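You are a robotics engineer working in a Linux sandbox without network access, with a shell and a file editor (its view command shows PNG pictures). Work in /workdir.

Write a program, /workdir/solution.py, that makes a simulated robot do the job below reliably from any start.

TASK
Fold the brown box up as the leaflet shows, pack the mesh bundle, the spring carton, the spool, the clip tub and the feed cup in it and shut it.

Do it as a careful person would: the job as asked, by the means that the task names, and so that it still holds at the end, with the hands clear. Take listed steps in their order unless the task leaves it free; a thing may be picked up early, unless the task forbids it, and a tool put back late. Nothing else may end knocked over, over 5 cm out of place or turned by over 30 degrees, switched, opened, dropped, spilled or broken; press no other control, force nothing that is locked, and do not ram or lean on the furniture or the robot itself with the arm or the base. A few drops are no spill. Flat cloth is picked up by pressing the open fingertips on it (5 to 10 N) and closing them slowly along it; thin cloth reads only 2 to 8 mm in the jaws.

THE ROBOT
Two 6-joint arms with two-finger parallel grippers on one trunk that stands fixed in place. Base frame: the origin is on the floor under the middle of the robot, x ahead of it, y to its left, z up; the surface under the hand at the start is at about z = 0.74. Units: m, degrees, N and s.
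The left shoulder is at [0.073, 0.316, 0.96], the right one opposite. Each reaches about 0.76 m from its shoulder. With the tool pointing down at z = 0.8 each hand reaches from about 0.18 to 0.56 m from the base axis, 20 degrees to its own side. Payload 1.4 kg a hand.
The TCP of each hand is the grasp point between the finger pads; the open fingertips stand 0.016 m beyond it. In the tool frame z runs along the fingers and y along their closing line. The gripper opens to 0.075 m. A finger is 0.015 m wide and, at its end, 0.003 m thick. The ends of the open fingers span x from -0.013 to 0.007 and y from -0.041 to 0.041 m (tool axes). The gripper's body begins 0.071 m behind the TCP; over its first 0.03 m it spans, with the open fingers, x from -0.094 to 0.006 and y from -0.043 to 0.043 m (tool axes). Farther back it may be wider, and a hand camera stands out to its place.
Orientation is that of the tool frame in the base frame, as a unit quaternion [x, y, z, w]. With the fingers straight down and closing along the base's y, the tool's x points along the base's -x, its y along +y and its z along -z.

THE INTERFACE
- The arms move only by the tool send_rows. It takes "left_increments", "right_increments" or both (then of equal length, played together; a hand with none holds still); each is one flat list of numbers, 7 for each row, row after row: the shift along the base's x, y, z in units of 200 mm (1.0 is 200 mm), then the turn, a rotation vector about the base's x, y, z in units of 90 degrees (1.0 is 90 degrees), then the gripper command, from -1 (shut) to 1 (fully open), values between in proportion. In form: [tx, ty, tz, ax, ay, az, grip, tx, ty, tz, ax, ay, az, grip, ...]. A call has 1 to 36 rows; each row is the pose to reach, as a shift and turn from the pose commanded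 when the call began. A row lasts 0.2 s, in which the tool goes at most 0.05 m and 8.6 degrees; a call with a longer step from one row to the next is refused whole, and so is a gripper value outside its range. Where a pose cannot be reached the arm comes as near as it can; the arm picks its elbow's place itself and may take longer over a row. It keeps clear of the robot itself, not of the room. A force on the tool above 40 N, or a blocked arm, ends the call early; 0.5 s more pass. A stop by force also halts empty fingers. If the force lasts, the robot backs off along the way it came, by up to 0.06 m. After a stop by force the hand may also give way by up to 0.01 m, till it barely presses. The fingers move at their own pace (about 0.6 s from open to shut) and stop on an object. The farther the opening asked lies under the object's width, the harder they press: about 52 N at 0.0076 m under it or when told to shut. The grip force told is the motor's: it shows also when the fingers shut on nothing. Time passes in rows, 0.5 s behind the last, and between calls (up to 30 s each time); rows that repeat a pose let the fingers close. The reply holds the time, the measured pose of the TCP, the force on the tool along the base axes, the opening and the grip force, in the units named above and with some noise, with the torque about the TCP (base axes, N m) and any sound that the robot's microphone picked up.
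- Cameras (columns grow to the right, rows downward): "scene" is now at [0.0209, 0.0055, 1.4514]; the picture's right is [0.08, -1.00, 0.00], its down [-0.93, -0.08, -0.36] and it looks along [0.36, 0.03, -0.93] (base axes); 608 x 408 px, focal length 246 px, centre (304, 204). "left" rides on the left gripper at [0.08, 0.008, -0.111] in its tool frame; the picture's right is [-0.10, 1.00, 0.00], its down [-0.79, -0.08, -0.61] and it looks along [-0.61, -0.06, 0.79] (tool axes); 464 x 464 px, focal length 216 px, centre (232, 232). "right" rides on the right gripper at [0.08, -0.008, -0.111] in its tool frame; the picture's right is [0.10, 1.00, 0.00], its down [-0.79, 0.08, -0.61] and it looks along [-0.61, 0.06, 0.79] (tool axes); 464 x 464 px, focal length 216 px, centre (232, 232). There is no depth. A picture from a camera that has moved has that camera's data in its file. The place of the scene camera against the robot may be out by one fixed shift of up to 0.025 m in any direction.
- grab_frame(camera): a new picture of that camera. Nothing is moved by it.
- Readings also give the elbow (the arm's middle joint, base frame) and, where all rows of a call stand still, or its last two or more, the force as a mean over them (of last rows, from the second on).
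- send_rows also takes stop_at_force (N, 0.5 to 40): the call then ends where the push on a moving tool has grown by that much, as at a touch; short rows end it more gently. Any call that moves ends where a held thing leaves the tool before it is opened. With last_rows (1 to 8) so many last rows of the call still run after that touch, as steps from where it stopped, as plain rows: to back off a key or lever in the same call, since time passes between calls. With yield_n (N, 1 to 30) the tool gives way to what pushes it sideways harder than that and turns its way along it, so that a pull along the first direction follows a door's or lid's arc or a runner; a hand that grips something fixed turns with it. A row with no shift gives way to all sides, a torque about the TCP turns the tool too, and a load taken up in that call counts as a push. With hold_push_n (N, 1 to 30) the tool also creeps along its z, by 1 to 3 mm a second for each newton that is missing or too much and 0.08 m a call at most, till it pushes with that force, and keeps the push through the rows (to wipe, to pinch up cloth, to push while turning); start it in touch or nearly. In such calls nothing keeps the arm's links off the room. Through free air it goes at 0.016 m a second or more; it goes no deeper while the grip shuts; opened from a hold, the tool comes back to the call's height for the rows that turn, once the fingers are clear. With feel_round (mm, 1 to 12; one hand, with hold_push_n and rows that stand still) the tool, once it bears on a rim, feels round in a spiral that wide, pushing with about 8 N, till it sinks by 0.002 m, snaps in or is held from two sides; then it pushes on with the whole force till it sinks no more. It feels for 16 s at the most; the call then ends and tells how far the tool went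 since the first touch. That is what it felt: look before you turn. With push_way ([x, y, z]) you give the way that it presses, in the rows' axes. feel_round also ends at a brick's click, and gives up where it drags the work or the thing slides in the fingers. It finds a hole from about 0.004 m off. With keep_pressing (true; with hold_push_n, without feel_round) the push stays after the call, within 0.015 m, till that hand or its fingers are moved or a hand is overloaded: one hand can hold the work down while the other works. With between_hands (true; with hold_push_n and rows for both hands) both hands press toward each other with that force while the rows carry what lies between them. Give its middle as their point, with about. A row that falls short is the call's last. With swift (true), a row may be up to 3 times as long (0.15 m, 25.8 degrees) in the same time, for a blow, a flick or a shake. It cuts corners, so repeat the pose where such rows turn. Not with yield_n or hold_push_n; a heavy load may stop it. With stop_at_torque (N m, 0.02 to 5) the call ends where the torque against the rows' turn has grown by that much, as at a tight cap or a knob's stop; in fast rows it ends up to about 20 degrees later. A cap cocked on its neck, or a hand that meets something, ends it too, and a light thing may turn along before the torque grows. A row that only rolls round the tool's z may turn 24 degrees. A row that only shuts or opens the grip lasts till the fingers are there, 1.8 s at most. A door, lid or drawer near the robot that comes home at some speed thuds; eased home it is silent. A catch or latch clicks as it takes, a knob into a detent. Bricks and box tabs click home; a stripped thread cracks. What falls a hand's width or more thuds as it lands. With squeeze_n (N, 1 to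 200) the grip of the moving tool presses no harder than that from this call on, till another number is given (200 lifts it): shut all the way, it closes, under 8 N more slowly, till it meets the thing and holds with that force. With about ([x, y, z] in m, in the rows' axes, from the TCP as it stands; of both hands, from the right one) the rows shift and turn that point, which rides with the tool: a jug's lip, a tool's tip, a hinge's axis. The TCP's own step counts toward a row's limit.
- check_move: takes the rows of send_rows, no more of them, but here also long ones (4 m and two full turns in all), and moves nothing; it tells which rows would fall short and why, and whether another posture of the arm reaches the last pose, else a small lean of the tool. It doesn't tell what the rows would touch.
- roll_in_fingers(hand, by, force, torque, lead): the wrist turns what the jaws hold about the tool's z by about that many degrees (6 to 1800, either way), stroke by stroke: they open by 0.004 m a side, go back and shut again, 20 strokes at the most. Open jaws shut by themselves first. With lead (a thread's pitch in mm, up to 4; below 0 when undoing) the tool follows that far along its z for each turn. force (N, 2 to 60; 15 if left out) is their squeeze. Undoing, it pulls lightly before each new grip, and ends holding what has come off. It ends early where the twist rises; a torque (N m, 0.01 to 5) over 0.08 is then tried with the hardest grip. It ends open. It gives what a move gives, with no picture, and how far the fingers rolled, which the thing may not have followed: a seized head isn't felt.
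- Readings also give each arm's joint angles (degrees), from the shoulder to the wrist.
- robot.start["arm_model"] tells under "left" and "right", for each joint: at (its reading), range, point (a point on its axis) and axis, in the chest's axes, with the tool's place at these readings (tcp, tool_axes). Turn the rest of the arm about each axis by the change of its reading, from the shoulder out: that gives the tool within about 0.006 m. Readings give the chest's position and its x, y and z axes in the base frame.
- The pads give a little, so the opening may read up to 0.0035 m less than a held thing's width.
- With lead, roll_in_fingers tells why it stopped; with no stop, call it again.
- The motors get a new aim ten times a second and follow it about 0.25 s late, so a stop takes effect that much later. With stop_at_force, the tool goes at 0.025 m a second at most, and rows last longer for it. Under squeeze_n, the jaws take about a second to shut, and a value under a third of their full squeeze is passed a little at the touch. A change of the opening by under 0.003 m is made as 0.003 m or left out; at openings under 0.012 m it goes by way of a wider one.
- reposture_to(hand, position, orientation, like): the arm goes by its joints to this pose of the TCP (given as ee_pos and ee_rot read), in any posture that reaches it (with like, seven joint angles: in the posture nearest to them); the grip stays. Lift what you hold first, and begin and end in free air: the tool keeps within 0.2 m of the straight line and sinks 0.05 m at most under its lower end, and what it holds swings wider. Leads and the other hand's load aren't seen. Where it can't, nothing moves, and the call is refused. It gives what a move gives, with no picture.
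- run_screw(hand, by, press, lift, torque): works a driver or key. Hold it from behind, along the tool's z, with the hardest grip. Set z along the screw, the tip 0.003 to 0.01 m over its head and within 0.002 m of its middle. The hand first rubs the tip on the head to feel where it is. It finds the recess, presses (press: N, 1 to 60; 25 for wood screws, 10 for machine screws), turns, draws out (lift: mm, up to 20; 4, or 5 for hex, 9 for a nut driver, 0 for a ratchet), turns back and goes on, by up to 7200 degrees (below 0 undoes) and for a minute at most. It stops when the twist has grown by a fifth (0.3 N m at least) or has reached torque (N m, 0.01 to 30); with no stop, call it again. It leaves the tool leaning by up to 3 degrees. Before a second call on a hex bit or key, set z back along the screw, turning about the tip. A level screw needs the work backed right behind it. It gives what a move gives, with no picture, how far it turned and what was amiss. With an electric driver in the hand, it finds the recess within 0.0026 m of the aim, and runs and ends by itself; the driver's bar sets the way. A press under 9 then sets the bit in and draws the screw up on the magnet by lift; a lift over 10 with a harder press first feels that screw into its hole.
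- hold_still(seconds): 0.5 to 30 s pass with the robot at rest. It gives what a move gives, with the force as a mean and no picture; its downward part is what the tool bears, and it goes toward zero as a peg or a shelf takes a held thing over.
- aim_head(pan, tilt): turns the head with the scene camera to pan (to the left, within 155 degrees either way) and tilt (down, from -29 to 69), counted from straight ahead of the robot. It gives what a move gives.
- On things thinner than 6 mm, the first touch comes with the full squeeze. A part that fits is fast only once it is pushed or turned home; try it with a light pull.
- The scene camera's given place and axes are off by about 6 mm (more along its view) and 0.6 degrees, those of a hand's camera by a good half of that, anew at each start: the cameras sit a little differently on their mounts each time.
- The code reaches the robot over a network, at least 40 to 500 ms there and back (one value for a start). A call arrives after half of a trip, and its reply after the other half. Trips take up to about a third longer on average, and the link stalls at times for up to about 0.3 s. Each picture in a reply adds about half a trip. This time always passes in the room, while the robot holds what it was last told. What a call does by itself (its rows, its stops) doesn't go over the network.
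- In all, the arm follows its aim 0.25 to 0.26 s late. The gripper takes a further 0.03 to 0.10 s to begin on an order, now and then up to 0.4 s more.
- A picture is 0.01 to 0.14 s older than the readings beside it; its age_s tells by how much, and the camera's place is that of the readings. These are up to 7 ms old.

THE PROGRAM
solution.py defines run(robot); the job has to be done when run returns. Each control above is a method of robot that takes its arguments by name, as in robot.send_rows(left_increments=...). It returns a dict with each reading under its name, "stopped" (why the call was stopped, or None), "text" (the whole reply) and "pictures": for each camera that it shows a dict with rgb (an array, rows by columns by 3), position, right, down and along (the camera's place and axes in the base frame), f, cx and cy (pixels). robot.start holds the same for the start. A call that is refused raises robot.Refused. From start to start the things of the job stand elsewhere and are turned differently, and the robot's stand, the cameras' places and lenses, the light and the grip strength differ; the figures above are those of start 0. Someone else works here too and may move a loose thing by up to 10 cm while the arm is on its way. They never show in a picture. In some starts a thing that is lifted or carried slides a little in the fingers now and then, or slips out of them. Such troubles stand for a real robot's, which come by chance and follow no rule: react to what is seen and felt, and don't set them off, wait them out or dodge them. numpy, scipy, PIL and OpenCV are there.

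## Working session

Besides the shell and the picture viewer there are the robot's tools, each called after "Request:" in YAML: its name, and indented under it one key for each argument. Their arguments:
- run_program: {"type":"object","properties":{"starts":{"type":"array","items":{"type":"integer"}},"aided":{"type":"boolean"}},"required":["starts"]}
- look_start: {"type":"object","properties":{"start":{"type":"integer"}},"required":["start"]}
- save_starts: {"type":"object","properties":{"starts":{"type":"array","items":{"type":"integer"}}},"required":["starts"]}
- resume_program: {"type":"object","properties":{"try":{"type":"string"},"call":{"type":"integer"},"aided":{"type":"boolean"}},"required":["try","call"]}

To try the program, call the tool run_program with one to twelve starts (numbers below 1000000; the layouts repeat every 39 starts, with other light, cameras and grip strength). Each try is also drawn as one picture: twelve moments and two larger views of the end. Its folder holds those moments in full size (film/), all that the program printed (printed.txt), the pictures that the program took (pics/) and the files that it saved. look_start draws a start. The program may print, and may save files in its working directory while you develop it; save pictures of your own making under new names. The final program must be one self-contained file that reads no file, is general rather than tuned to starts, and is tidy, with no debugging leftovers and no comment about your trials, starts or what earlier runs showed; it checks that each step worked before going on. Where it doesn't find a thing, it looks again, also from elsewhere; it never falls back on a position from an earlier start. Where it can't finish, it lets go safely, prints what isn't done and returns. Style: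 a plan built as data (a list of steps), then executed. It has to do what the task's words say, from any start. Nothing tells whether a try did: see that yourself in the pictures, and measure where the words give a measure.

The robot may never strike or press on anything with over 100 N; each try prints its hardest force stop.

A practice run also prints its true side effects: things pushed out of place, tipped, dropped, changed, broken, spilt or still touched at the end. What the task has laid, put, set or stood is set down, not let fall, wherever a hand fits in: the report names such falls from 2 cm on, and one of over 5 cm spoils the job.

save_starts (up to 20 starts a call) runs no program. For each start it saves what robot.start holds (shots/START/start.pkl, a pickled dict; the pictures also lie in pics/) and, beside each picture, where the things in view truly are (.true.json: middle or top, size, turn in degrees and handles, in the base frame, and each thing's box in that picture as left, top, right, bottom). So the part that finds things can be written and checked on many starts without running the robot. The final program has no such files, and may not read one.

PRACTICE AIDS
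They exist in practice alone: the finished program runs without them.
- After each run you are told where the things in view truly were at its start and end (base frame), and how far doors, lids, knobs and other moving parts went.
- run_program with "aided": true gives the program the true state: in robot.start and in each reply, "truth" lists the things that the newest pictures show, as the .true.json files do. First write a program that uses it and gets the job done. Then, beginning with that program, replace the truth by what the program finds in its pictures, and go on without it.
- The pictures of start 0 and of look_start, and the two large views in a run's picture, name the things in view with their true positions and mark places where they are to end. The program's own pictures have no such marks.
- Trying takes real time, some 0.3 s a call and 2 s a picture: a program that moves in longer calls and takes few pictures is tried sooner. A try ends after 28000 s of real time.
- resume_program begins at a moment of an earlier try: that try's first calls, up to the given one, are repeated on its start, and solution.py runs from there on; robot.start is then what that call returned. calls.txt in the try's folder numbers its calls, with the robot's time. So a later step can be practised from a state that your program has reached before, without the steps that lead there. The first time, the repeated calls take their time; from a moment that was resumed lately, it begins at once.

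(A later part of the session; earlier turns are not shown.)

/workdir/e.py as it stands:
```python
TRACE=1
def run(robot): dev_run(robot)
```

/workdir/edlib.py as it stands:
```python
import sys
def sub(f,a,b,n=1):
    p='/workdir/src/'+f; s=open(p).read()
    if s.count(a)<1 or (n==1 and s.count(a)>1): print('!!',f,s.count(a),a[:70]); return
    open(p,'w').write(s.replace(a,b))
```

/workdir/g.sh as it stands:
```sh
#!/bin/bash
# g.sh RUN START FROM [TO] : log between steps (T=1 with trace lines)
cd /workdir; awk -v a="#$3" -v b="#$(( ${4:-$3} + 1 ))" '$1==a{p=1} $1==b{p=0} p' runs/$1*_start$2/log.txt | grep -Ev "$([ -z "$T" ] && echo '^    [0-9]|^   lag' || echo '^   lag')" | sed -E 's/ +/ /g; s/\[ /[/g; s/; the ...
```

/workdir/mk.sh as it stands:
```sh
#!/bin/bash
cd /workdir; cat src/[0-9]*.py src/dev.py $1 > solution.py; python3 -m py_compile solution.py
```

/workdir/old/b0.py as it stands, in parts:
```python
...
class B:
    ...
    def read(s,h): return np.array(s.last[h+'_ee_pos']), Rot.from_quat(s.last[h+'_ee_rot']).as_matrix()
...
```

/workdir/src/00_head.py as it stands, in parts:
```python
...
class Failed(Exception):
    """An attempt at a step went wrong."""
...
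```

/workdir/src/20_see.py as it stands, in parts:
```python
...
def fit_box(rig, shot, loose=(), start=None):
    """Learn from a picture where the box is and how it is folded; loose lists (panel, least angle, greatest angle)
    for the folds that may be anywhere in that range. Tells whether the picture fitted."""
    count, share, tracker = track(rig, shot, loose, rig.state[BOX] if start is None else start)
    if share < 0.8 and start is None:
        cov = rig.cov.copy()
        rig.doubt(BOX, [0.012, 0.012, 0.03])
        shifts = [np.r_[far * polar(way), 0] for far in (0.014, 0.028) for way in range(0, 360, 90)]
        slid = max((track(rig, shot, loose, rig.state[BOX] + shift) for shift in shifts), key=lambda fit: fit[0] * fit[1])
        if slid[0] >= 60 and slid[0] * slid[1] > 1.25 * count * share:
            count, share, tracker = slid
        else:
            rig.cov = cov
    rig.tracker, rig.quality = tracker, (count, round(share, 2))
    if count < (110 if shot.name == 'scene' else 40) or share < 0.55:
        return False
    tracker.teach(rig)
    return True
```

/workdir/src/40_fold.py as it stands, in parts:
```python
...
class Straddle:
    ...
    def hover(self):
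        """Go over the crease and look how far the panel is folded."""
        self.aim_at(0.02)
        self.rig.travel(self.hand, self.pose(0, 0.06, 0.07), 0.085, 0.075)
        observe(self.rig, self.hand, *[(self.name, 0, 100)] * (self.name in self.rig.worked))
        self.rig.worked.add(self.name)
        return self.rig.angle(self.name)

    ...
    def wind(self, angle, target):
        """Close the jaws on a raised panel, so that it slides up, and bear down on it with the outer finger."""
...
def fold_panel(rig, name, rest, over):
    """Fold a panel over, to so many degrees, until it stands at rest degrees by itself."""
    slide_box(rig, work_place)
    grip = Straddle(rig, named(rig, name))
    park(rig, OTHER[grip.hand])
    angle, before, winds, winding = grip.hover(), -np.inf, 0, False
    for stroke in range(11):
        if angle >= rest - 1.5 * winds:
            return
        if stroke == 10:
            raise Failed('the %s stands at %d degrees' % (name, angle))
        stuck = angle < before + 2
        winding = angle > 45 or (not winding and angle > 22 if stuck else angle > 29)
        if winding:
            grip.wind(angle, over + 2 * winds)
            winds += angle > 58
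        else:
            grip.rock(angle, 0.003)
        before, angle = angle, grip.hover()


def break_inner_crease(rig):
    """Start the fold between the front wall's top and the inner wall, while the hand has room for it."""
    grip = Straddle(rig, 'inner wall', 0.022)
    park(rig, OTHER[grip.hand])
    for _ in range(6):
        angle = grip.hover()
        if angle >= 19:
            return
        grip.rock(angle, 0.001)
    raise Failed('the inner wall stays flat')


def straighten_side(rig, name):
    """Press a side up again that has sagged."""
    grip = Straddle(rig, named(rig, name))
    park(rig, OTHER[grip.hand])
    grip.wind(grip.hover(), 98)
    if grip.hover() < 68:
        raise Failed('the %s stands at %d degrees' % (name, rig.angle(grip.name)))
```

View /workdir/pics/m.png

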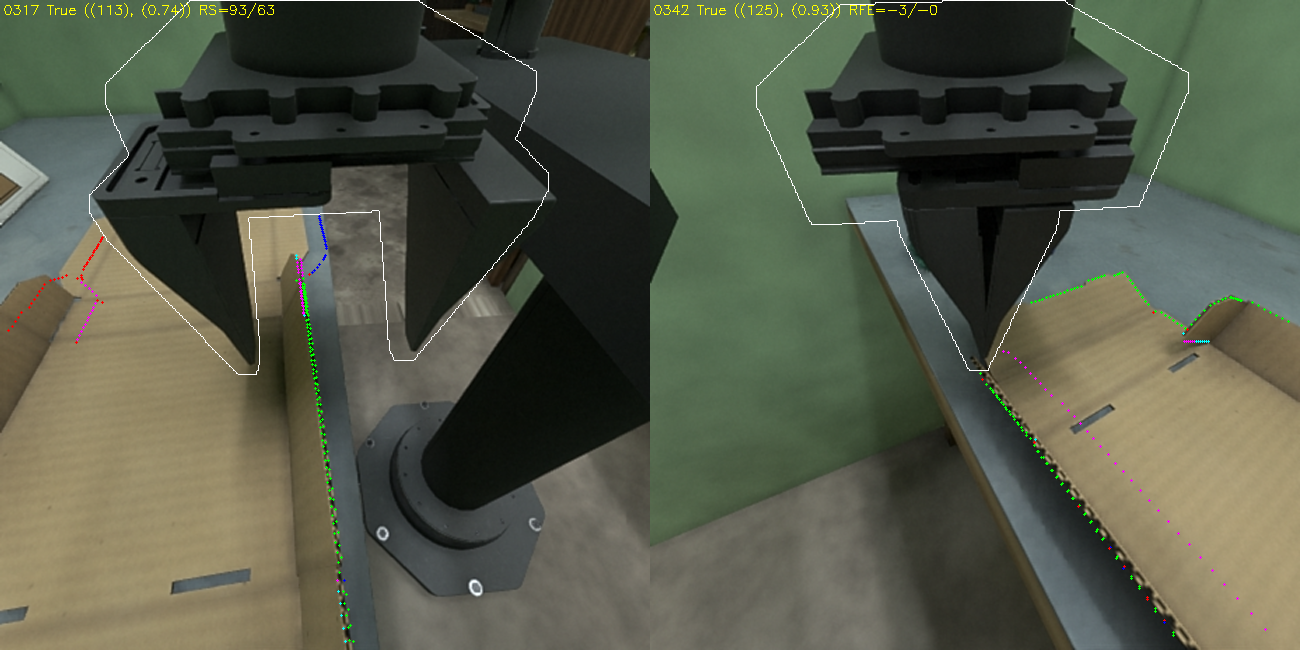

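```bash
cd /workdir; python3 - <<'E'
exec(open('/workdir/edlib.py').read())
sub('20_see.py', "key=lambda fit: fit[0] * fit[1])", "key=lambda fit: fit[0] * fit[1] ** 2)")
sub('20_see.py', "slid[0] * slid[1] > 1.25 * count * share:", "slid[0] * slid[1] ** 2 > 1.3 * count * share ** 2:")
sub('40_fold.py', "        if angle >= rest - 1.5 * winds:", "        if angle >= rest - 1.5 * winds and (winds or rest < 70):")
sub('40_fold.py', """    grip.wind(grip.hover(), 98)
    if grip.hover() < 68:
        raise Failed('the %s stands at %d degrees' % (name, rig.angle(grip.name)))
""", """    angle = grip.hover()
    for target in (98, 106):
        grip.wind(angle, target)
        angle = grip.hover()
        if angle > 70:
            break
    if angle < 58:
        raise Failed('the %s stands at %d degrees' % (name, angle))
""")
E
./mk.sh e.py; ./g.sh 130 29 0 2 | cut -c1-100;  ./g.sh 130 29 9 | cut -c1-100 | head -28; T=1 ./g.sh 130 29 9 | awk '$1>=160 && $1<=176' | cut -c1-100
```

```text
#0 find the blank @0 t0
 3 s 207 0.83 (471 151 157) e[-15 17 -0.0]
 table 286 72 [688 -19 -172 332] 390
#1 calibrate the left hand @3 t3
 8 l 265 0.98 (512 134 157) e[26 -0 -0.5]
 10 l 137 0.94 (510 132 157) e[24 -1 -0.2]
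 12 l 206 0.94 (513 133 157) e[27 -1 -0.2]
 14 l 151 0.96 (513 135 157) e[26 1 -0.1]
 16 l 112 0.82 (512 135 157) e[26 1 0.0]
#2 calibrate the right hand @17 t38
 22 r 153 0.95 (506 126 156) e[20 -8 -1.2]
 24 r 118 0.96 (503 119 155) e[16 -15 -1.9]
 26 r 117 0.97 (501 116 155) e[15 -18 -2.2]
 28 r 128 0.96 (500 115 155) e[14 -19 -2.3]
 30 r 78 0.9 (499 114 155) e[13 -20 -2.5]
#9 square the blank @101 t218
 104 r 152 0.99 (501 111 155) e[15 -23 -2.4]
 121 s 296 0.97 (459 124 164) e[-4 -10 -1.7]
 123 r 165 0.98 (475 112 164) e[12 -22 -2.1]
 140 s 296 0.97 (460 122 166) e[4 -13 -1.8]
 142 r 161 0.98 (469 113 166) e[12 -22 -2.1]
 159 s 296 0.99 (460 120 168) e[8 -15 -2.2]
 PRINT square the blank: the box does not follow
 160 s 295 0.99 (467 115 168) e[15 -20 -2.1]
 162 r 150 0.97 (465 113 167) e[13 -22 -2.3]
 179 s 289 0.98 (457 120 168) e[8 -16 -1.7]
 181 r 158 0.98 (461 114 168) e[13 -22 -2.1]
 198 s 286 0.98 (455 118 170) e[11 -18 -1.9]
 200 r 152 0.99 (457 114 170) e[12 -21 -2.3]
 217 s 282 0.99 (454 117 171) e[12 -18 -2.0]
 PRINT square the blank: the box does not follow
 218 s 282 0.99 (458 114 171) e[16 -21 -2.1]
 220 r 144 0.97 (455 114 170) e[13 -22 -2.5]
 237 s 279 0.99 (452 117 171) e[11 -19 -1.8]
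 239 r 149 0.98 (454 114 171) e[13 -22 -2.4]
 256 s 272 0.98 (451 117 172) e[12 -19 -1.5]
 258 r 144 0.98 (452 114 171) e[13 -22 -2.1]
 275 s 269 0.98 (450 117 172) e[12 -19 -2.0]
 PRINT square the blank: the box does not follow
 276 s 271 0.99 (453 114 172) e[15 -22 -2.0]
 278 r 142 0.97 (451 114 171) e[13 -22 -2.5]
 295 s 267 0.98 (449 117 172) e[13 -19 -1.7]
 297 r 148 0.98 (449 115 172) e[13 -21 -2.4]
 160 s 295 0.99 (467 115 168) e[15 -20 -2.1]
 161 r [2.4 203.6 64.7] [-4.8 278 58.6] g 75.0 0 5 F [0 0 2]
 162 r 150 0.97 (465 113 167) e[13 -22 -2.3]
 163 l [1.6 -77.8 56.7] [-5 -3.2 61.1] g 75.0 0 -3 F [2 0 2]
 164 r [-0.1 240 14.1] g 0.0 45 4 F [-1 0 2]
 164 l [-0.4 -40.4 10.2] g 0.0 44 -3 F [0 -1 1]
 165 H17 r [1.2 241.4 0.7] g 0.0 44 4 F [-1 1 14]
 165 H13 l [2.4 -41.3 3.4] g 0.0 44 -3 F [3 -1 17]
 166 H14 r [0.6 241.5 0.7] g 0.0 44 4 F [1 2 14]
 166 H13 l [5.9 -40.9 3 ] g 0.0 45 -3 F [-6 -2 13]
 167 H14 r [0.7 241.5 0.8] g 0.0 45 4 F [4 4 13]
 167 H13 l [6.4 -41.5 3.3] g 0.0 44 -3 F [-7 -1 12]
 168 H14 r [0.4 241.2 0.7] g 0.0 44 4 F [5 2 13]
 168 H14 l [10 -41.7 1.9] g 0.0 45 -3 F [-8 -3 11]
 169 H13 r [0 241.3 0.6] g 0.0 44 4 F [6 4 13]
 169 H14 l [23.1 -39.5 2.5] g 0.0 45 -3 F [-9 -2 10]
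 170 B450,135,169.8 H13 r [-0.2 241.3 0.7] g 0.0 44 4 F [5 2 14]
 170 H15 l [32.7 -37.9 2.3] g 0.0 45 -3 F [-8 -2 11]
 171 H15 r [-0.8 241.3 0.7] g 0.0 45 4 F [8 3 13]
 171 H15 l [41.3 -36.2 2.3] g 0.0 45 -3 F [-10 -3 11]
 172 H13 r [-1.5 241.1 0.7] g 0.0 45 4 F [7 3 14]
 172 H16 l [48.7 -35.3 2.3] g 0.0 44 -4 F [-8 -2 11]
 173 H14 r [-1.4 240.8 0.8] g 0.0 44 4 F [8 4 14]
 173 H16 l [49 -34.7 2.2] g 0.0 44 -4 F [-9 -3 11]
 174 H15 r [-1.5 240.8 0.8] g 0.0 44 4 F [10 4 14]
 174 H17 l [49.6 -34.8 2.2] g 0.0 44 -3 F [-8 -4 13]
 175 H11 r [7 240.1 0.3] g 0.0 45 4 F [3 2 13]
 175 H13 l [-11.8 -38.2 3 ] g 0.0 44 -4 F [-1 0 11]
 176 r [5.7 238.2 60.1] g 0.0 45 4 F [-4 -1 -1]
 176 l [-7.5 -39.6 62 ] g 0.0 45 -4 F [1 0 -1]
```

```bash
cd /workdir; for s in 8 26; do T=1 ./g.sh 130 $s 9 | grep -B7 -A3 -m1 '40 N' | cut -c1-100; done; T=1 ./g.sh 129 12 9 | grep -B5 -A3 -m1 '40 N' | cut -c1-100
```

```text
 93 l [5.1 -76.7 57.2] [-5.8 -2.8 64.1] g 75.0 0 -5 F [-2 0 1]
 94 r [3.1 241.3 12.6] g 0.0 39 8 F [-1 0 2]
 94 l [2.1 -40.2 12.3] g 0.0 33 -5 F [0 1 2]
 95 H15 r [3.6 242.3 2.4] g 0.0 39 8 F [2 3 22]
 95 H22 l [2.8 -40.2 -0.2] g 0.0 34 -5 F [4 -2 15]
 96 H12 r [2 241.6 2.2] g 0.0 39 5 F [4 8 24]
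 96 H26 l [3.7 -42.9 -0.5] g 0.0 34 -6 F [-4 6 11]
 ! 97 ['row 4 (right hand): 40 N ', [5, 1]] 
 97 B381,13,160.2 r [-2.2 229.6 4.6] g 0.0 0 6 F [0 -1 1]
 97 l [6.4 -53.1 2.2] g 0.0 34 -7 F [5 -1 1]
 PRINT square the blank: row 4 (right hand): the force on the tool passed its limit at 40 N (the rea
 90 H17 l [1.8 -39.4 1.2] g 0.0 37 -5 F [-1 0 14]
 91 H12 r [2.3 240.5 2.5] g 0.0 39 -2 F [6 5 18]
 91 H20 l [2.6 -41.6 0.9] g 0.0 36 -5 F [-2 6 11]
 92 B383,50,162.6 H13 r [-2 235.5 2.5] g 0.0 38 -1 F [7 5 18]
 92 H19 l [3.6 -48.4 0.8] g 0.0 37 -6 F [-3 7 11]
 93 B389,62,165.6 H12 r [-18.9 220.8 2.5] g 0.0 39 -2 F [8 6 15]
 93 H17 l [5.7 -65.3 1 ] g 0.0 37 -5 F [-6 6 9]
 ! 94 ['row 4 (right hand): 40 N ', [3, 2]] 
 94 B390,65,166.8 r [-18.1 221.7 4.3] g 0.0 0 -1 F [-2 -1 0]
 94 l [5.1 -66.5 3 ] g 0.0 37 -6 F [3 0 2]
 PRINT square the blank: row 4 (right hand): the force on the tool passed its limit at 40 N (the rea
 92 H17 l [43.1 -113.4 -0.4] g 0.0 38 -5 F [-4 4 11]
 93 B403,27,170.0 H11 r [-11.8 152.6 1.9] g 0.0 34 2 F [4 9 13]
 93 H16 l [52.9 -129 -0.5] g 0.0 38 -5 F [-6 4 9]
 94 B402,43,172.2 H11 r [-14.7 131.3 1.8] g 0.0 35 2 F [3 10 14]
 94 H17 l [64.5 -146.7 -0.1] g 0.0 38 -5 F [-6 2 10]
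 ! 95 ['row 3 (right hand): 40 N ', [3, 0]] 
 95 B401,46,172.8 r [-13.5 129.8 3.2] g 0.0 0 1 F [-1 0 0]
 95 l [65.4 -146.9 1.8] g 0.0 38 -6 F [3 -1 2]
 PRINT square the blank: row 3 (right hand): the force on the tool passed its limit at 40 N (the rea
```

```bash
cd /workdir && ls && wc -l src/* && cat src/30_moves.py
```

```text
__pycache__
e.py
edlib.py
ev.py
exp_shut.py
fin.sh
g.sh
l.sh
lay.py
log.txt
m.py
mk.sh
off.py
old
pics
rk.py
runs
s.sh
seq.py
shots
solution.py
src
start0
t1.py
th.py
v.py
   213 src/00_head.py
    66 src/05_box.py
   270 src/10_rig.py
   254 src/20_see.py
   102 src/25_things.py
   209 src/30_moves.py
   238 src/35_handle.py
   173 src/40_fold.py
    36 src/45_ears.py
   196 src/50_front.py
   133 src/60_lid.py
    60 src/70_plan.py
   105 src/dev.py
  2055 total


# ---------------------------------------------------------------- common moves

HOME = {h: pose([0.235, 0.365 * SIDE[h], 1.07], rot(Y, -25) @ DOWN) for h in HANDS}


def tool_at(tip, R):
    return pose(tip - R @ TIP, R)


def wrench_at(T, point, force):
    return np.r_[force, np.cross(point - apply(T, TIP), force)]


def hand_for(rig, y):
    """The hand on the side of the box's lid (y > 0) or of its front."""
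    return 'left' if y * rig.box()[1, 1] > 0 else 'right'


def headroom(rig):
    """A height at which the fingertips pass over the box."""
    return max(0.085, 0.04 + max(corners[:, 2].max() for corners in panel_corners(rig.state[FOLDS])))


def park(rig, *hands):
    for h in hands:
        if np.linalg.norm(twist_to(rig.goal[h], HOME[h])) > 0.001:
            rig.travel(h, HOME[h], headroom(rig) if h == hand_for(rig, 1) else 0.1)


def withdraw(rig, h, far=0.08):
    """Take the load off a hand and draw it back along its fingers."""
    T = rig.goal[h]
    rig.go(h, T, shifted(T, 0.006 * Z), shifted(T, 0.01 * Z - far * T[:3, 2]), loose=True)


def leaning(rig, y, lean):
    """The hand leaning toward the box's lid (y > 0) or front, with its camera toward the robot."""
    across = rig.box()[:3, 0]
    return rot(across, -lean * np.sign(y)) @ axes(-Z, -np.sign(across[0]) * across)


def bear_down(rig, h, T, opening, force):
    park(rig, OTHER[h])
    rig.travel(h, shifted(T, 0.012 * Z), 0.09, opening)
    rig.go(h, T, T, push=[np.zeros(3), -force * Z], step=0.006)


def pin_lid(rig):
    """Hold the flat lid down with the shut fingers."""
    bear_down(rig, hand_for(rig, 1), tool_at(apply(rig.box(), [0, 0.22, 0]), leaning(rig, 1, 35)), 0.0, 20)


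def hold_base(rig, y, lean, force):
    """Hold the base down with the open fingers, leaning away from the other hand."""
    box = rig.box()
    R = box[:3, :3] @ rot(X, -lean * np.sign(y)) @ axes(-Z, np.sign(y) * Y)
    bear_down(rig, hand_for(rig, y), tool_at(apply(box, [0, y, 0]), R), 0.075, force)


def observe(rig, camera, *loose):
    """Bring the estimate of the box up to date; loose is as for fit_box."""
    rig.doubt(BOX, [0.003, 0.003, 0.02])
    rig.doubt([HINGE[name] for name in HINGE if rig.angle(name) > 3 and name not in rig.fixed], 0.03)
    rig.doubt([HINGE[name] for name, _, _ in loose], 0.5)
    shot = rig.look(camera)
    if fit_box(rig, shot, loose):
        return
    rig.doubt(BOX, [0.05, 0.05, 0.3])
    wide = shot if camera == 'scene' else rig.look('scene')
    before, rig.state[BOX] = rig.state[BOX].copy(), match_box(rig, wide, 0.13, np.arange(-40, 41, 2))
    found = fit_box(rig, wide, loose)
    if not found:
        rig.state[BOX] = before
    if not (camera != 'scene' and fit_box(rig, shot, loose) or found):
        raise Failed('the box is not to be made out')


# ---------------------------------------------------------------- looking round

def find_blank(rig):
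    """Move the arms out of view, and find the blank and the table's edge."""
    rig.follow({h: [HOME[h]] for h in HANDS}, step=0.04)
    rig.take(rig.robot.aim_head(pan=0, tilt=62))
    shot = rig.look('scene')
    rig.state[BOX] = 0.42, 0.05, 0
    rig.state[BOX] = match_box(rig, shot, 0.3, np.r_[-60:61:3, 120:241:3])
    if not fit_box(rig, shot):
        raise Failed('the blank is not to be made out')
    find_table(rig, shot)


def calibrate(rig, h):
    """Look at the blank from several sides, to learn where this hand truly is."""
    s, fitted = SIDE[h], 0
    rig.look(h)
    middle = np.r_[np.clip(rig.state[BOX][0], 0.35, 0.46), rig.state[BOX][1], TABLE]
    for shift, yaw, lean in (((-0.04, 0.06, 0.15), 45, (0, -10)), ((-0.03, 0.02, 0.08), 90, (-20, 0)), ((-0.05, -0.04, 0.08), 10, (-25, 0)),
                             ((0, 0, 0.08), 50, (10, -25)), ((-0.05, 0.05, 0.07), 110, (0, 0))):
        T = pose(middle + np.multiply(shift, [1, s, 1]), turn(np.radians([lean[0] * s, lean[1], 0])) @ rot(Z, -s * yaw) @ DOWN)
        while rig.arm[h].room([T]) < 3 and T[0, 3] > 0.25:
            T = shifted(T, 0.01 * unit((rig.arm[h].points[0] - T[:3, 3]) * [1, 1, 0]))
        rig.travel(h, T, 0.07)
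        shot = rig.look(h)
        fitted += fitted > 0 and fit_box(rig, shot) or fit_box(rig, shot, (), match_box(rig, shot, 0.12, np.arange(-12, 13, 1.5)))
    park(rig, h)
    if fitted < 4:
        observe(rig, 'scene')
        raise Failed('the %s hand does not see the blank well' % h)


def facing(rig):
    """1 when the lid lies to the robot's left, else -1."""
    return 1 if np.cos(rig.state[BOX][2]) > 0 else -1


def named(rig, name):
    """The panel that 'near' or 'far' in its name stands for."""
    near, far = HANDS[::facing(rig)]
    return name.replace('near', near).replace('far', far)


def work_place(rig):
    """Where both hands can best work on the blank. It stays short of the leaflet, with room for a finger
    beyond the far side or wing while that is the next to be folded."""
    toward, rim = facing(rig), np.vstack(panel_corners(rig.state[FOLDS]))
    if rig.angle(named(rig, 'far side')) < 45:
        rim = np.vstack([rim, [toward * 0.148, 0, 0]])
    elif rig.angle('front wall') > 80 and rig.angle(named(rig, 'far lid wing')) < 45:
        rim = np.vstack([rim, [toward * 0.135, 0.215, 0]])
    across = 0.25 * rig.middle - 0.11 * toward
    x, y = toward * rim[:, 0], toward * rim[:, 1] + across
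    foot, skew, right, left = rig.leaflet
    room = foot + skew * y - x - 0.005 + np.maximum(0, np.maximum(right - y, y - left) - 0.03)
    return np.array([min(max(0.39, rig.edge + 0.103), room.min()), across, np.pi * (toward < 0)])


def packing_place(rig):
    return np.array([min(max(0.33, rig.edge + 0.078), work_place(rig)[0]), 0.3 * rig.middle, work_place(rig)[2]])


def way_to(rig, place):
    """The box's places on a slide to this one; it turns about the middle of the blank."""
    start, middle = rig.state[BOX], np.array([0, 0.075, 0])
    ends = apply(flat_pose(start), middle), apply(flat_pose(place), middle)
    yaws = start[2] + np.linspace(0, 1, 8) * ((place[2] - start[2] + np.pi) % (2 * np.pi) - np.pi)
    return np.array([np.r_[(point - turn(yaw * Z) @ middle)[:2], yaw] for point, yaw in zip(np.linspace(*ends, 8), yaws)])


def is_at(rig, place, within):
    way = way_to(rig, place)
    return np.linalg.norm((way[-1] - way[0]) * [1, 1, 0.15 * (rig.angle('back wall') < 10)]) < within


def drag_box(rig, place):
    """Slide the box under the shut fingers of one hand, or of both where it has to turn."""
    def path(h, y, lean, yaw):
        boxes = [flat_pose(p) for p in way_to(rig, place)]
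        tip = apply(boxes[4], [0, y, 0])
        hold = inv(boxes[4]) @ tool_at(tip, rot(np.cross(tip - rig.arm[h].points[0], Z), lean) @ rot(Z, yaw) @ DOWN)
        return [box @ hold for box in boxes]

    def ease(h, *hold):
        mine = path(h, *hold)
        gaps = [500 * rig.gap(h, [mine[k]], path(other, *its)[k]) for other, its in holds.items() for k in (0, -1)]
        return min([12, rig.arm[h].room(mine), 500 * rig.clearance(h, mine)] + gaps)
    flat, holds = rig.angle('back wall') < 10, {}
    if flat and abs(way_to(rig, place)[-1, 2] - rig.state[BOX][2]) > 0.055:
        force, choices = 12, [[(hand_for(rig, y), y) for y in ys] for ys in ((0.24, 0.19), (-0.04, -0.01))]
    else:
        place = np.r_[place[:2], rig.state[BOX][2]]
        force, choices = 15, [[(h, y) for y in (0.02, 0.2) for h in HANDS] if flat else [(hand_for(rig, -1), -0.01)]]
    for spots in choices:
        h, *hold = max([(*spot, lean, yaw) for spot in spots for lean in (10, 0, 22, 35) for yaw in (0, 40, -40, 80, -80)], key=lambda c: ease(*c))
        holds[h] = hold
    park(rig, *[h for h in HANDS if h not in holds or len(holds) > 1])
    for h in holds:
        rig.travel(h, shifted(path(h, *holds[h])[0], 0.06 * Z), 0.1, 0.075)
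        if h == next(iter(holds)):
            observe(rig, h)
    paths = {h: path(h, *holds[h]) for h in holds}
    rig.follow({h: [shifted(paths[h][0], 0.012 * Z)] for h in holds}, dict.fromkeys(holds, 0.0), rest=2)
    rig.follow({h: paths[h][:1] * 2 for h in holds}, pushes=dict.fromkeys(holds, [np.zeros(3), -force * Z]), step=0.006)
    friction = dict.fromkeys(holds, 0.25 * force)

    def left_to(h, k):
        return (apply(paths[h][k], TIP) - apply(rig.tool(h), TIP)) * [1, 1, 0]
    for k in (1, 2, 3, 4, 5, 6, 7, 7, 7):
        ways = {h: left_to(h, k) / max(0.004, np.linalg.norm(left_to(h, k))) for h in holds}
        if max(np.linalg.norm(left_to(h, k)) for h in holds) > 0.003:
            rig.follow({h: [rig.goal[h], paths[h][k]] for h in holds}, pushes={h: friction[h] * ways[h] - force * Z for h in holds}, step=0.012)
            friction = {h: np.clip(friction[h] + 150 * left_to(h, k) @ ways[h], 1, 0.55 * force) for h in holds}
    whole = way_to(rig, place)[-1] - rig.state[BOX]
    rig.state[BOX] += whole - np.mean([left_to(h, 7) for h in holds], 0)
    rig.doubt(BOX, 0.005 + 0.2 * abs(whole))
    rig.follow({h: [rig.tool(h)] for h in holds}, pushes=dict.fromkeys(holds, -force * Z), rest=0, step=0.006)
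    rig.follow({h: [rig.goal[h], shifted(rig.goal[h], 0.006 * Z), shifted(rig.goal[h], 0.06 * Z)] for h in holds})
    park(rig, *HANDS)
    observe(rig, 'scene')


def slide_box(rig, where):
    """Bring the box to the place that where tells."""
    for within in (0.013, 0.013, 0.018):
        if not is_at(rig, where(rig), within):
            drag_box(rig, where(rig))
    if not is_at(rig, where(rig), 0.028):
        raise Failed('the box does not follow')
```

```bash
cd /workdir && cat src/70_plan.py && cat fin.sh mk.sh && cat src/10_rig.py
```

```text
# ---------------------------------------------------------------- the plan

PLAN = [
    ('find the blank', find_blank),
    *[('calibrate the %s hand' % h, calibrate, h) for h in HANDS],
    ('survey the table', survey),
    *[('get the %s out of the way' % name, put_aside, name) for name in THINGS],
    ('square the blank', slide_box, work_place),
    ('start the inner wall\'s crease', break_inner_crease),
    *[('fold the %s up' % name, fold_panel, name, 83, 153) for name in ('far side', 'near side')],
    ('square the blank', slide_box, work_place),
    ('turn the front ears in', fold_ears, 'front', 77, 160, 0.008),
    ('crease the inner wall', crease_inner_wall),
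    *[('straighten the %s' % name, straighten_side, name) for name in ('far side', 'near side')],
    ('raise the front wall', raise_front),
    ('roll the inner wall over and lock its tabs', lock_front),
    ('square the box', slide_box, work_place),
    ('turn the back ears in', fold_ears, 'back', 85, 165, 0.026),
    *[('fold the %s' % name, fold_panel, name, 86, 165) for name in ('far lid wing', 'near lid wing')],
    ('fold the lid flap', fold_panel, 'lid flap', 60, 128),
    ('raise the back wall', raise_back),
    ('bring the box between the hands', slide_box, packing_place),
    *[('pack the %s' % name, pack, name) for name in BERTHS],
    ('shut the lid', shut_lid)]
TRIES = 6


def let_go(rig):
    """Free both hands from whatever they touch and take them out of the way."""
    for h in sorted(HANDS, key=lambda h: rig.push[h].any()) * 2:
        with contextlib.suppress(Failed, rig.robot.Refused):
            if rig.goal[h][2, 3] < TABLE + 0.09:
                opening = min(0.075, rig.width(h) + 0.03) if rig.width(h) > 0.0015 or not rig.push[h].any() else 0.0
                rig.go(h, rig.goal[h], grip=opening, push=rig.push[h], squeeze_n=200, rest=3, loose=True)
                rig.go(h, rig.goal[h], shifted(rig.goal[h], 0.06 * Z), step=0.012, loose=True)
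            park(rig, h)


def execute(rig, plan):
    for k, (text, action, *arguments) in enumerate(plan):
        for attempt in range(TRIES):
            try:
                if attempt:
                    let_go(rig)
                    if rig.places:
                        observe(rig, 'scene', *LID_LOOSE * ('lid' in rig.worked))
                action(rig, *arguments)
                break
            except (Failed, rig.robot.Refused) as trouble:
                print('%s: %s' % (text, trouble))
        else:
            let_go(rig)
            print('Not done: ' + '; '.join(step[0] for step in plan[k:]))
            return


def run(robot):
    execute(Rig(robot), PLAN)
#!/bin/bash
# final build: no dev parts
cd /workdir; cat src/[0-9]*.py | grep -v -e 'rig.tracker, rig.quality' -e 'self.last = panel' > solution.py; python3 -m py_compile solution.py
#!/bin/bash
cd /workdir; cat src/[0-9]*.py src/dev.py $1 > solution.py; python3 -m py_compile solution.py


# ---------------------------------------------------------------- calibration and motion

OFFSET = {'left': slice(0, 6), 'right': slice(12, 18)}      # joint offsets, radians
MOUNT = {'left': slice(6, 12), 'right': slice(18, 24), 'scene': slice(24, 30)}
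BOX = slice(30, 33)                                         # x, y, yaw
SLACK = np.array([0.125, 0.38])                              # farther from its aim than this, an arm counts as blocked


def wrench(push):
    """Forces, filled up with zero torques where they have none."""
    push = np.asarray(push, float)
    return push if push.shape[-1] == 6 else np.concatenate([push, 0 * push], -1)


def plate_room(T):
    """How far the robot, by its own reckoning, finds the hand's body from its plate; for a pose or an array of poses."""
    body = T[..., :3, :] @ np.array([(x, y, z, 1) for x in (-0.094, 0.006) for y in (-0.06, 0.06) for z in (-0.071, -0.12)]).T
    return body[..., 0, :].min(-1) + np.maximum(0, body[..., 2, :].min(-1) - 0.9) - 0.171


class Rig:
    """The robot, with a running estimate of its own errors and of the box's place."""

    def __init__(self, robot):
        self.robot = robot
        self.arm = {h: Arm(robot.start, h) for h in HANDS}
        self.state = np.zeros(33 + len(HINGE))
        arm = [0.012] * 3 + [0.035] * 3 + [0.003] * 3 + [0.006] * 3
        self.cov = np.diag(np.square(arm + arm + [0.015] * 3 + [0.012] * 3 + [1, 1, 1] + [0.001] * len(HINGE)))
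        self.q, self.play, self.read = {}, {h: np.zeros(6) for h in HANDS}, {}
        self.edge, self.middle, self.leaflet = 0.2, 0.0, np.array([1.0, 0, 0, 0])
        self.white, self.places, self.clicks, self.caution = {}, {}, 0, 0.015
        self.worked, self.fixed = set(), set()
        self.take(robot.start)
        self.aim = dict(self.read)
        self.lead = {h: np.zeros(6) for h in HANDS}
        self.goal = {h: self.tool(h) for h in HANDS}
        self.grip = {h: 0.075 for h in HANDS}
        self.push = {h: np.zeros(6) for h in HANDS}
        self.adrift = set(HANDS)

    def take(self, reply):
        """Note the readings of a reply."""
        self.reply = {name: value for name, value in reply.items() if name not in ('pictures', 'truth')}
        self.clicks += sum(line.count('click') for line in reply.get('text', '').split('\n') if line.startswith('heard'))
        for h in HANDS:
            self.read[h] = pose(reply[h + '_ee_pos'], Rotation.from_quat(reply[h + '_ee_rot']).as_matrix())
            q = self.arm[h].ik(self.read[h], np.array(reply[h + '_joint angles'])[JOINTS], 4)[0]
            self.play[h] = np.clip(self.play[h] - (q - self.q.get(h, q)), -PLAY, PLAY)
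            self.q[h] = q
        return reply

    def error(self, h, q, state=None):
        """True joint angles minus read ones, backlash apart."""
        return np.degrees((self.state if state is None else state)[OFFSET[h]]) + self.arm[h].sag(q)

    def tool(self, h, state=None):
        """Where the tool truly is."""
        return self.arm[h].fk(self.q[h] + self.play[h] + self.error(h, self.q[h], state))

    def force(self, h):
        return np.array(self.reply[h + '_ft_force'])

    def width(self, h):
        return self.reply[h + '_grip_width']

    def box(self, state=None):
        return flat_pose((self.state if state is None else state)[BOX])

    def angle(self, name):
        return np.degrees(self.state[HINGE[name]])

    def expect(self, angles):
        for name, angle in angles.items():
            self.state[HINGE[name]] = np.radians(angle)

    def fix(self, angles):
        """Take these folds as known from now on."""
        self.expect(angles)
        self.fixed |= set(angles)
        for index in map(HINGE.get, angles):
            self.cov[index] = self.cov[:, index] = 0
            self.cov[index, index] = 1e-4

    def doubt(self, part, spread):
        """Allow for a change in this part of the estimate."""
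        index = np.arange(len(self.state))[part]
        self.cov[index, index] += np.square(spread)

    def camera(self, shot, state=None):
        """Where a picture was truly taken from."""
        state = self.state if state is None else state
        mount = nudged(np.eye(4), state[MOUNT[shot.name]])
        if shot.name == 'scene':
            return shot.given @ mount
        arm = self.arm[shot.name]
        true = arm.fk(shot.q + shot.play + self.error(shot.name, shot.q, state))
        return true @ inv(arm.fk(shot.q)) @ shot.given @ mount

    def look(self, name):
        return Shot(self, name, self.robot.grab_frame(camera=name)['pictures'][name])

    def send(self, aims, grips, loose=False, stops=0, **options):
        """Play lists of aims (poses as the robot reads them), 36 rows a call. A stop is a failure, unless it is
        only the other hand's or, with loose, the robot's finding that something has left the fingers."""
        aims, grips = {h: list(aims[h]) for h in aims}, {h: list(grips[h]) for h in aims}
        while any(aims.values()):
            self.fill_in(aims, grips)
            rows = {h + '_increments': [float(v) for T, grip in zip(aims[h][:36], grips[h]) for v in np.r_[
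                twist_to(self.aim[h], T) / np.repeat([0.2, np.pi / 2], 3), np.clip(grip / 0.0375 - 1, -1, 1)]] for h in aims}
            reply = self.take(self.robot.send_rows(**rows, **options))
            stopped = reply['stopped'] or next((words for words in ('out of reach', 'leant on something') if words in reply['text']), None)
            self.caution += 0.012 * ('leant on something' in reply['text'])
            row = re.search(r'row (\d+)', stopped or '')
            done = int(row.group(1)) if row else min(36, *map(len, aims.values()))
            for h in aims:
                self.aim[h], self.grip[h] = aims[h][done - 1], grips[h][done - 1]
                aims[h], grips[h] = aims[h][done:], grips[h][done:]
            if stopped:
                stops += 1
                harmless = loose and 'left the tool' in stopped or ' hand)' in stopped and not any(h + ' hand)' in stopped for h in aims)
                for h, back in self.after_stop(stopped, aims, harmless and stops < 8).items():
                    if h in aims:
                        aims[h], grips[h] = back + aims[h], [self.grip[h] + 0.003 * (stops > 1)] * len(back) + grips[h]
                    else:
                        self.send({h: back}, {h: [self.grip[h]] * len(back)}, loose, stops)

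    def after_stop(self, stopped, moving, carry_on):
        """A stop sets the aims to where the hands are. Tells the ways back to the former aims."""
        ways, self.adrift = {}, set(HANDS)
        for h in HANDS:
            if h in moving or h + ' hand)' in stopped or np.linalg.norm(self.force(h)) < 0.5 * np.linalg.norm(self.push[h][:3]):
                ways[h] = [nudged(self.read[h], k / 6 * twist_to(self.read[h], self.aim[h])) for k in range(1, 7)]
                self.aim[h] = self.read[h]
                if not carry_on:
                    self.goal[h], self.lead[h], self.push[h] = self.tool(h), np.zeros(6), np.zeros(6)
        if not carry_on:
            raise Failed(stopped)
        return ways

    def fill_in(self, aims, grips):
        """Put rows between aims that lie farther apart than a row can go."""
        k = 0
        while k < len(next(iter(aims.values()))):
            before = {h: aims[h][k - 1] if k else self.aim[h] for h in aims}
            moves = {h: twist_to(before[h], aims[h][k]) for h in aims}
            if any(np.linalg.norm(m[:3]) > 0.047 or np.linalg.norm(m[3:]) > 0.138 for m in moves.values()):
                for h in aims:
                    aims[h].insert(k, nudged(before[h], moves[h] / 2))
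                    grips[h].insert(k, grips[h][k])
            else:
                k += 1

    def allowed(self, h, q):
        """The aim for these joint angles, kept within what the robot accepts."""
        arm = self.arm[h]
        aim = arm.fk(np.clip(q, arm.low + 1, arm.high - 1))
        return shifted(aim, max(0, -plate_room(aim)) * X)

    def anchor_aim(self, h):
        """After a stop the robot's aim is not known exactly: set it anew. The hand must be in free air."""
        if h in self.adrift:
            try:
                self.take(self.robot.reposture_to(hand=h, position=list(self.aim[h][:3, 3]), like=self.reply[h + '_joint angles'],
                                                  orientation=list(Rotation.from_matrix(self.aim[h][:3, :3]).as_quat())))
                self.adrift.discard(h)
            except self.robot.Refused:
                pass

    def follow(self, paths, grips=None, pushes=None, step=0.03, rest=1, lead=True, **options):
        """Take each hand through its list of true poses; the lists are played together."""
        paths = {h: [self.goal[h]] + list(path) for h, path in paths.items()}
        grips = {h: np.broadcast_to((grips or {}).get(h, self.grip[h]), len(paths[h]) - 1) for h in paths}
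        pushes = {h: np.vstack([self.push[h], np.broadcast_to(wrench((pushes or {}).get(h, np.zeros(3))), (len(paths[h]) - 1, 6))])
                  for h in paths}
        aims, widths = {h: [] for h in paths}, {h: [] for h in paths}
        q = {h: self.arm[h].ik(self.goal[h], self.q[h])[0] for h in paths}
        for k in range(len(next(iter(grips.values())))):
            moves = {h: twist_to(path[k], path[k + 1]) for h, path in paths.items()}
            count = max(max(np.linalg.norm(m[:3]) / step, np.linalg.norm(m[3:]) / min(0.115, 8 * step),
                            np.linalg.norm((pushes[h][k + 1] - pushes[h][k]) * [1, 1, 1, 5, 5, 5]) / 3) for h, m in moves.items())
            for share in np.linspace(0, 1, max(1, int(np.ceil(count))) + 1)[1:]:
                for h in paths:
                    new = self.arm[h].ik(nudged(paths[h][k], share * moves[h]), q[h])[0]
                    if lead:
                        self.lead[h] = np.clip(self.lead[h] + 3 * (new - q[h]) * FRICTION, -FRICTION - PLAY, FRICTION + PLAY)
                    q[h] = new
                    strain = self.arm[h].strain(new, pushes[h][k] + share * (pushes[h][k + 1] - pushes[h][k]))
                    if np.any(strain):
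                        lag = twist_to(self.arm[h].fk(new), self.arm[h].fk(new + strain)).reshape(2, 3)
                        strain /= max(1, *np.linalg.norm(lag, axis=1) / SLACK)
                    aims[h].append(self.allowed(h, new - self.error(h, new) + self.lead[h] + strain))
                    widths[h].append(grips[h][k])
        for h in paths:
            aims[h] += aims[h][-1:] * rest
            widths[h] += widths[h][-1:] * rest
            self.goal[h], self.push[h] = paths[h][-1], pushes[h][-1]
        self.send(aims, widths, **options)

    def go(self, h, *path, grip=None, push=(0, 0, 0), **options):
        self.follow({h: path}, None if grip is None else {h: grip}, {h: push}, **options)

    def gap(self, h, path, other=None):
        """The least distance between this arm on a path and the other arm."""
        mine = self.arm[h].balls(np.array(path)).reshape(-1, 1, 4)
        its = self.arm[OTHER[h]].balls(self.goal[OTHER[h]] if other is None else other)
        return (np.linalg.norm(mine[..., :3] - its[:, :3], axis=-1) - mine[..., 3] - its[:, 3]).min()

    def clearance(self, h, path):
        """The least distance of the hand on a path from the robot's plate and from the leaflet, and of the arm from the walls."""
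        x, y, z, radius = np.moveaxis(self.arm[h].balls(np.array(path)), -1, 0)
        foot, skew, right, left = self.leaflet
        hand = np.arange(x.shape[-1]) <= len(HAND_BALLS)
        plate = np.hypot(np.maximum(0, x - 0.15), np.maximum(0, abs(z - 0.87) - 0.02))
        leaflet = np.linalg.norm(np.maximum(0, [0.87 * (foot + skew * y - x) + 0.5 * (z - TABLE), right - y, y - left]), axis=0)
        wall = HALF_TABLE - abs(y - self.middle) - self.caution
        return min((np.minimum(plate, leaflet) - radius)[..., hand].min(), (wall - radius).min(), plate_room(np.array(path)).min() - 0.008)

    def ease(self, h, path):
        """How much room a path leaves to joint limits and obstacles: 10 is ample, below 0 too little."""
        return min(10, self.arm[h].room(path), 500 * self.gap(h, path), 3 + 500 * self.clearance(h, path))

    def travel(self, h, T, height=0.1, grip=None, step=0.04):
        """Go up to this height over the table, across, round the other arm if need be, and down to T."""
        def raised(T):
            return shifted(T, max(0, TABLE + height - T[2, 3]) * Z)

        def sweep(A, B):
            first, last = arm.posture(A)[0], arm.posture(B)[0]
            return [raised(arm.fk(q)) for q in np.linspace(first, last, 2 + int(abs(last - first).max() / 5.5))[1:-1]] + [B]

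        arm, start, end, ways = self.arm[h], raised(self.goal[h]), raised(T), []
        if h in self.adrift:
            self.go(h, start, rest=0)
            self.anchor_aim(h)
        for aside in (0, 0.06, 0.12, 0.2):
            stops = [start] + [shifted(A, aside * unit([-0.4, SIDE[h], 0])) for A in (start, end) if aside] + [end]
            way = [start] + [P for A, B in zip(stops, stops[1:]) for P in sweep(A, B)]
            ways.append((min(0.02, self.gap(h, way), 0.015 + self.clearance(h, way)), -aside, way))
        self.go(h, *max(ways, key=lambda w: w[:2])[2], T, grip=grip, step=step, loose=True)

    def force_along(self, h, path, grips, points, most=14, gain=0.9):
        """Take a point of the tool along a path, pushing harder wherever it falls behind."""
        force = self.push[h][:3]
        for T, grip, point in zip(path, np.broadcast_to(grips, len(path)), np.broadcast_to(points, (len(path), 3))):
            push = np.r_[force, np.cross(T[:3, :3] @ (point - TIP), force)]
            self.go(h, T, grip=grip, push=push, step=0.012, rest=0, loose=True)
            J = self.arm[h].jacobian(self.q[h], point)[:3]
            miss = apply(T, point) - apply(self.tool(h), point)
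            force = force + gain * np.linalg.solve(J / STIFFNESS @ J.T, miss)
            force *= min(1, most / np.linalg.norm(force))

    def settle(self, h, within=0.001, rounds=3):
        """Work off what friction has left of the way to the goal."""
        arm, weight = self.arm[h], np.repeat([1, 0.05], 3)
        for _ in range(rounds):
            miss = weight * twist_to(self.tool(h), self.goal[h])
            if np.linalg.norm(miss[:3]) < within:
                break
            J = weight[:, None] * np.radians(arm.jacobian(self.q[h]))
            need = np.linalg.solve(J.T @ J + 3e-7 * np.eye(6), J.T @ miss)
            aim = arm.ik(self.aim[h], self.q[h])[0]
            ahead = aim - self.q[h]
            slack = np.where(ahead * need < 0, -ahead + np.sign(need) * 0.6 * FRICTION, 0) * (abs(need) > 0.12)
            aim = aim + need / max(1, abs(need).max() / 1.2) + slack
            true = arm.ik(self.goal[h], self.q[h])[0]
            self.lead[h] = aim - true + self.error(h, true)
            self.send({h: [self.allowed(h, aim)] * 2}, {h: [self.grip[h]] * 2})
```

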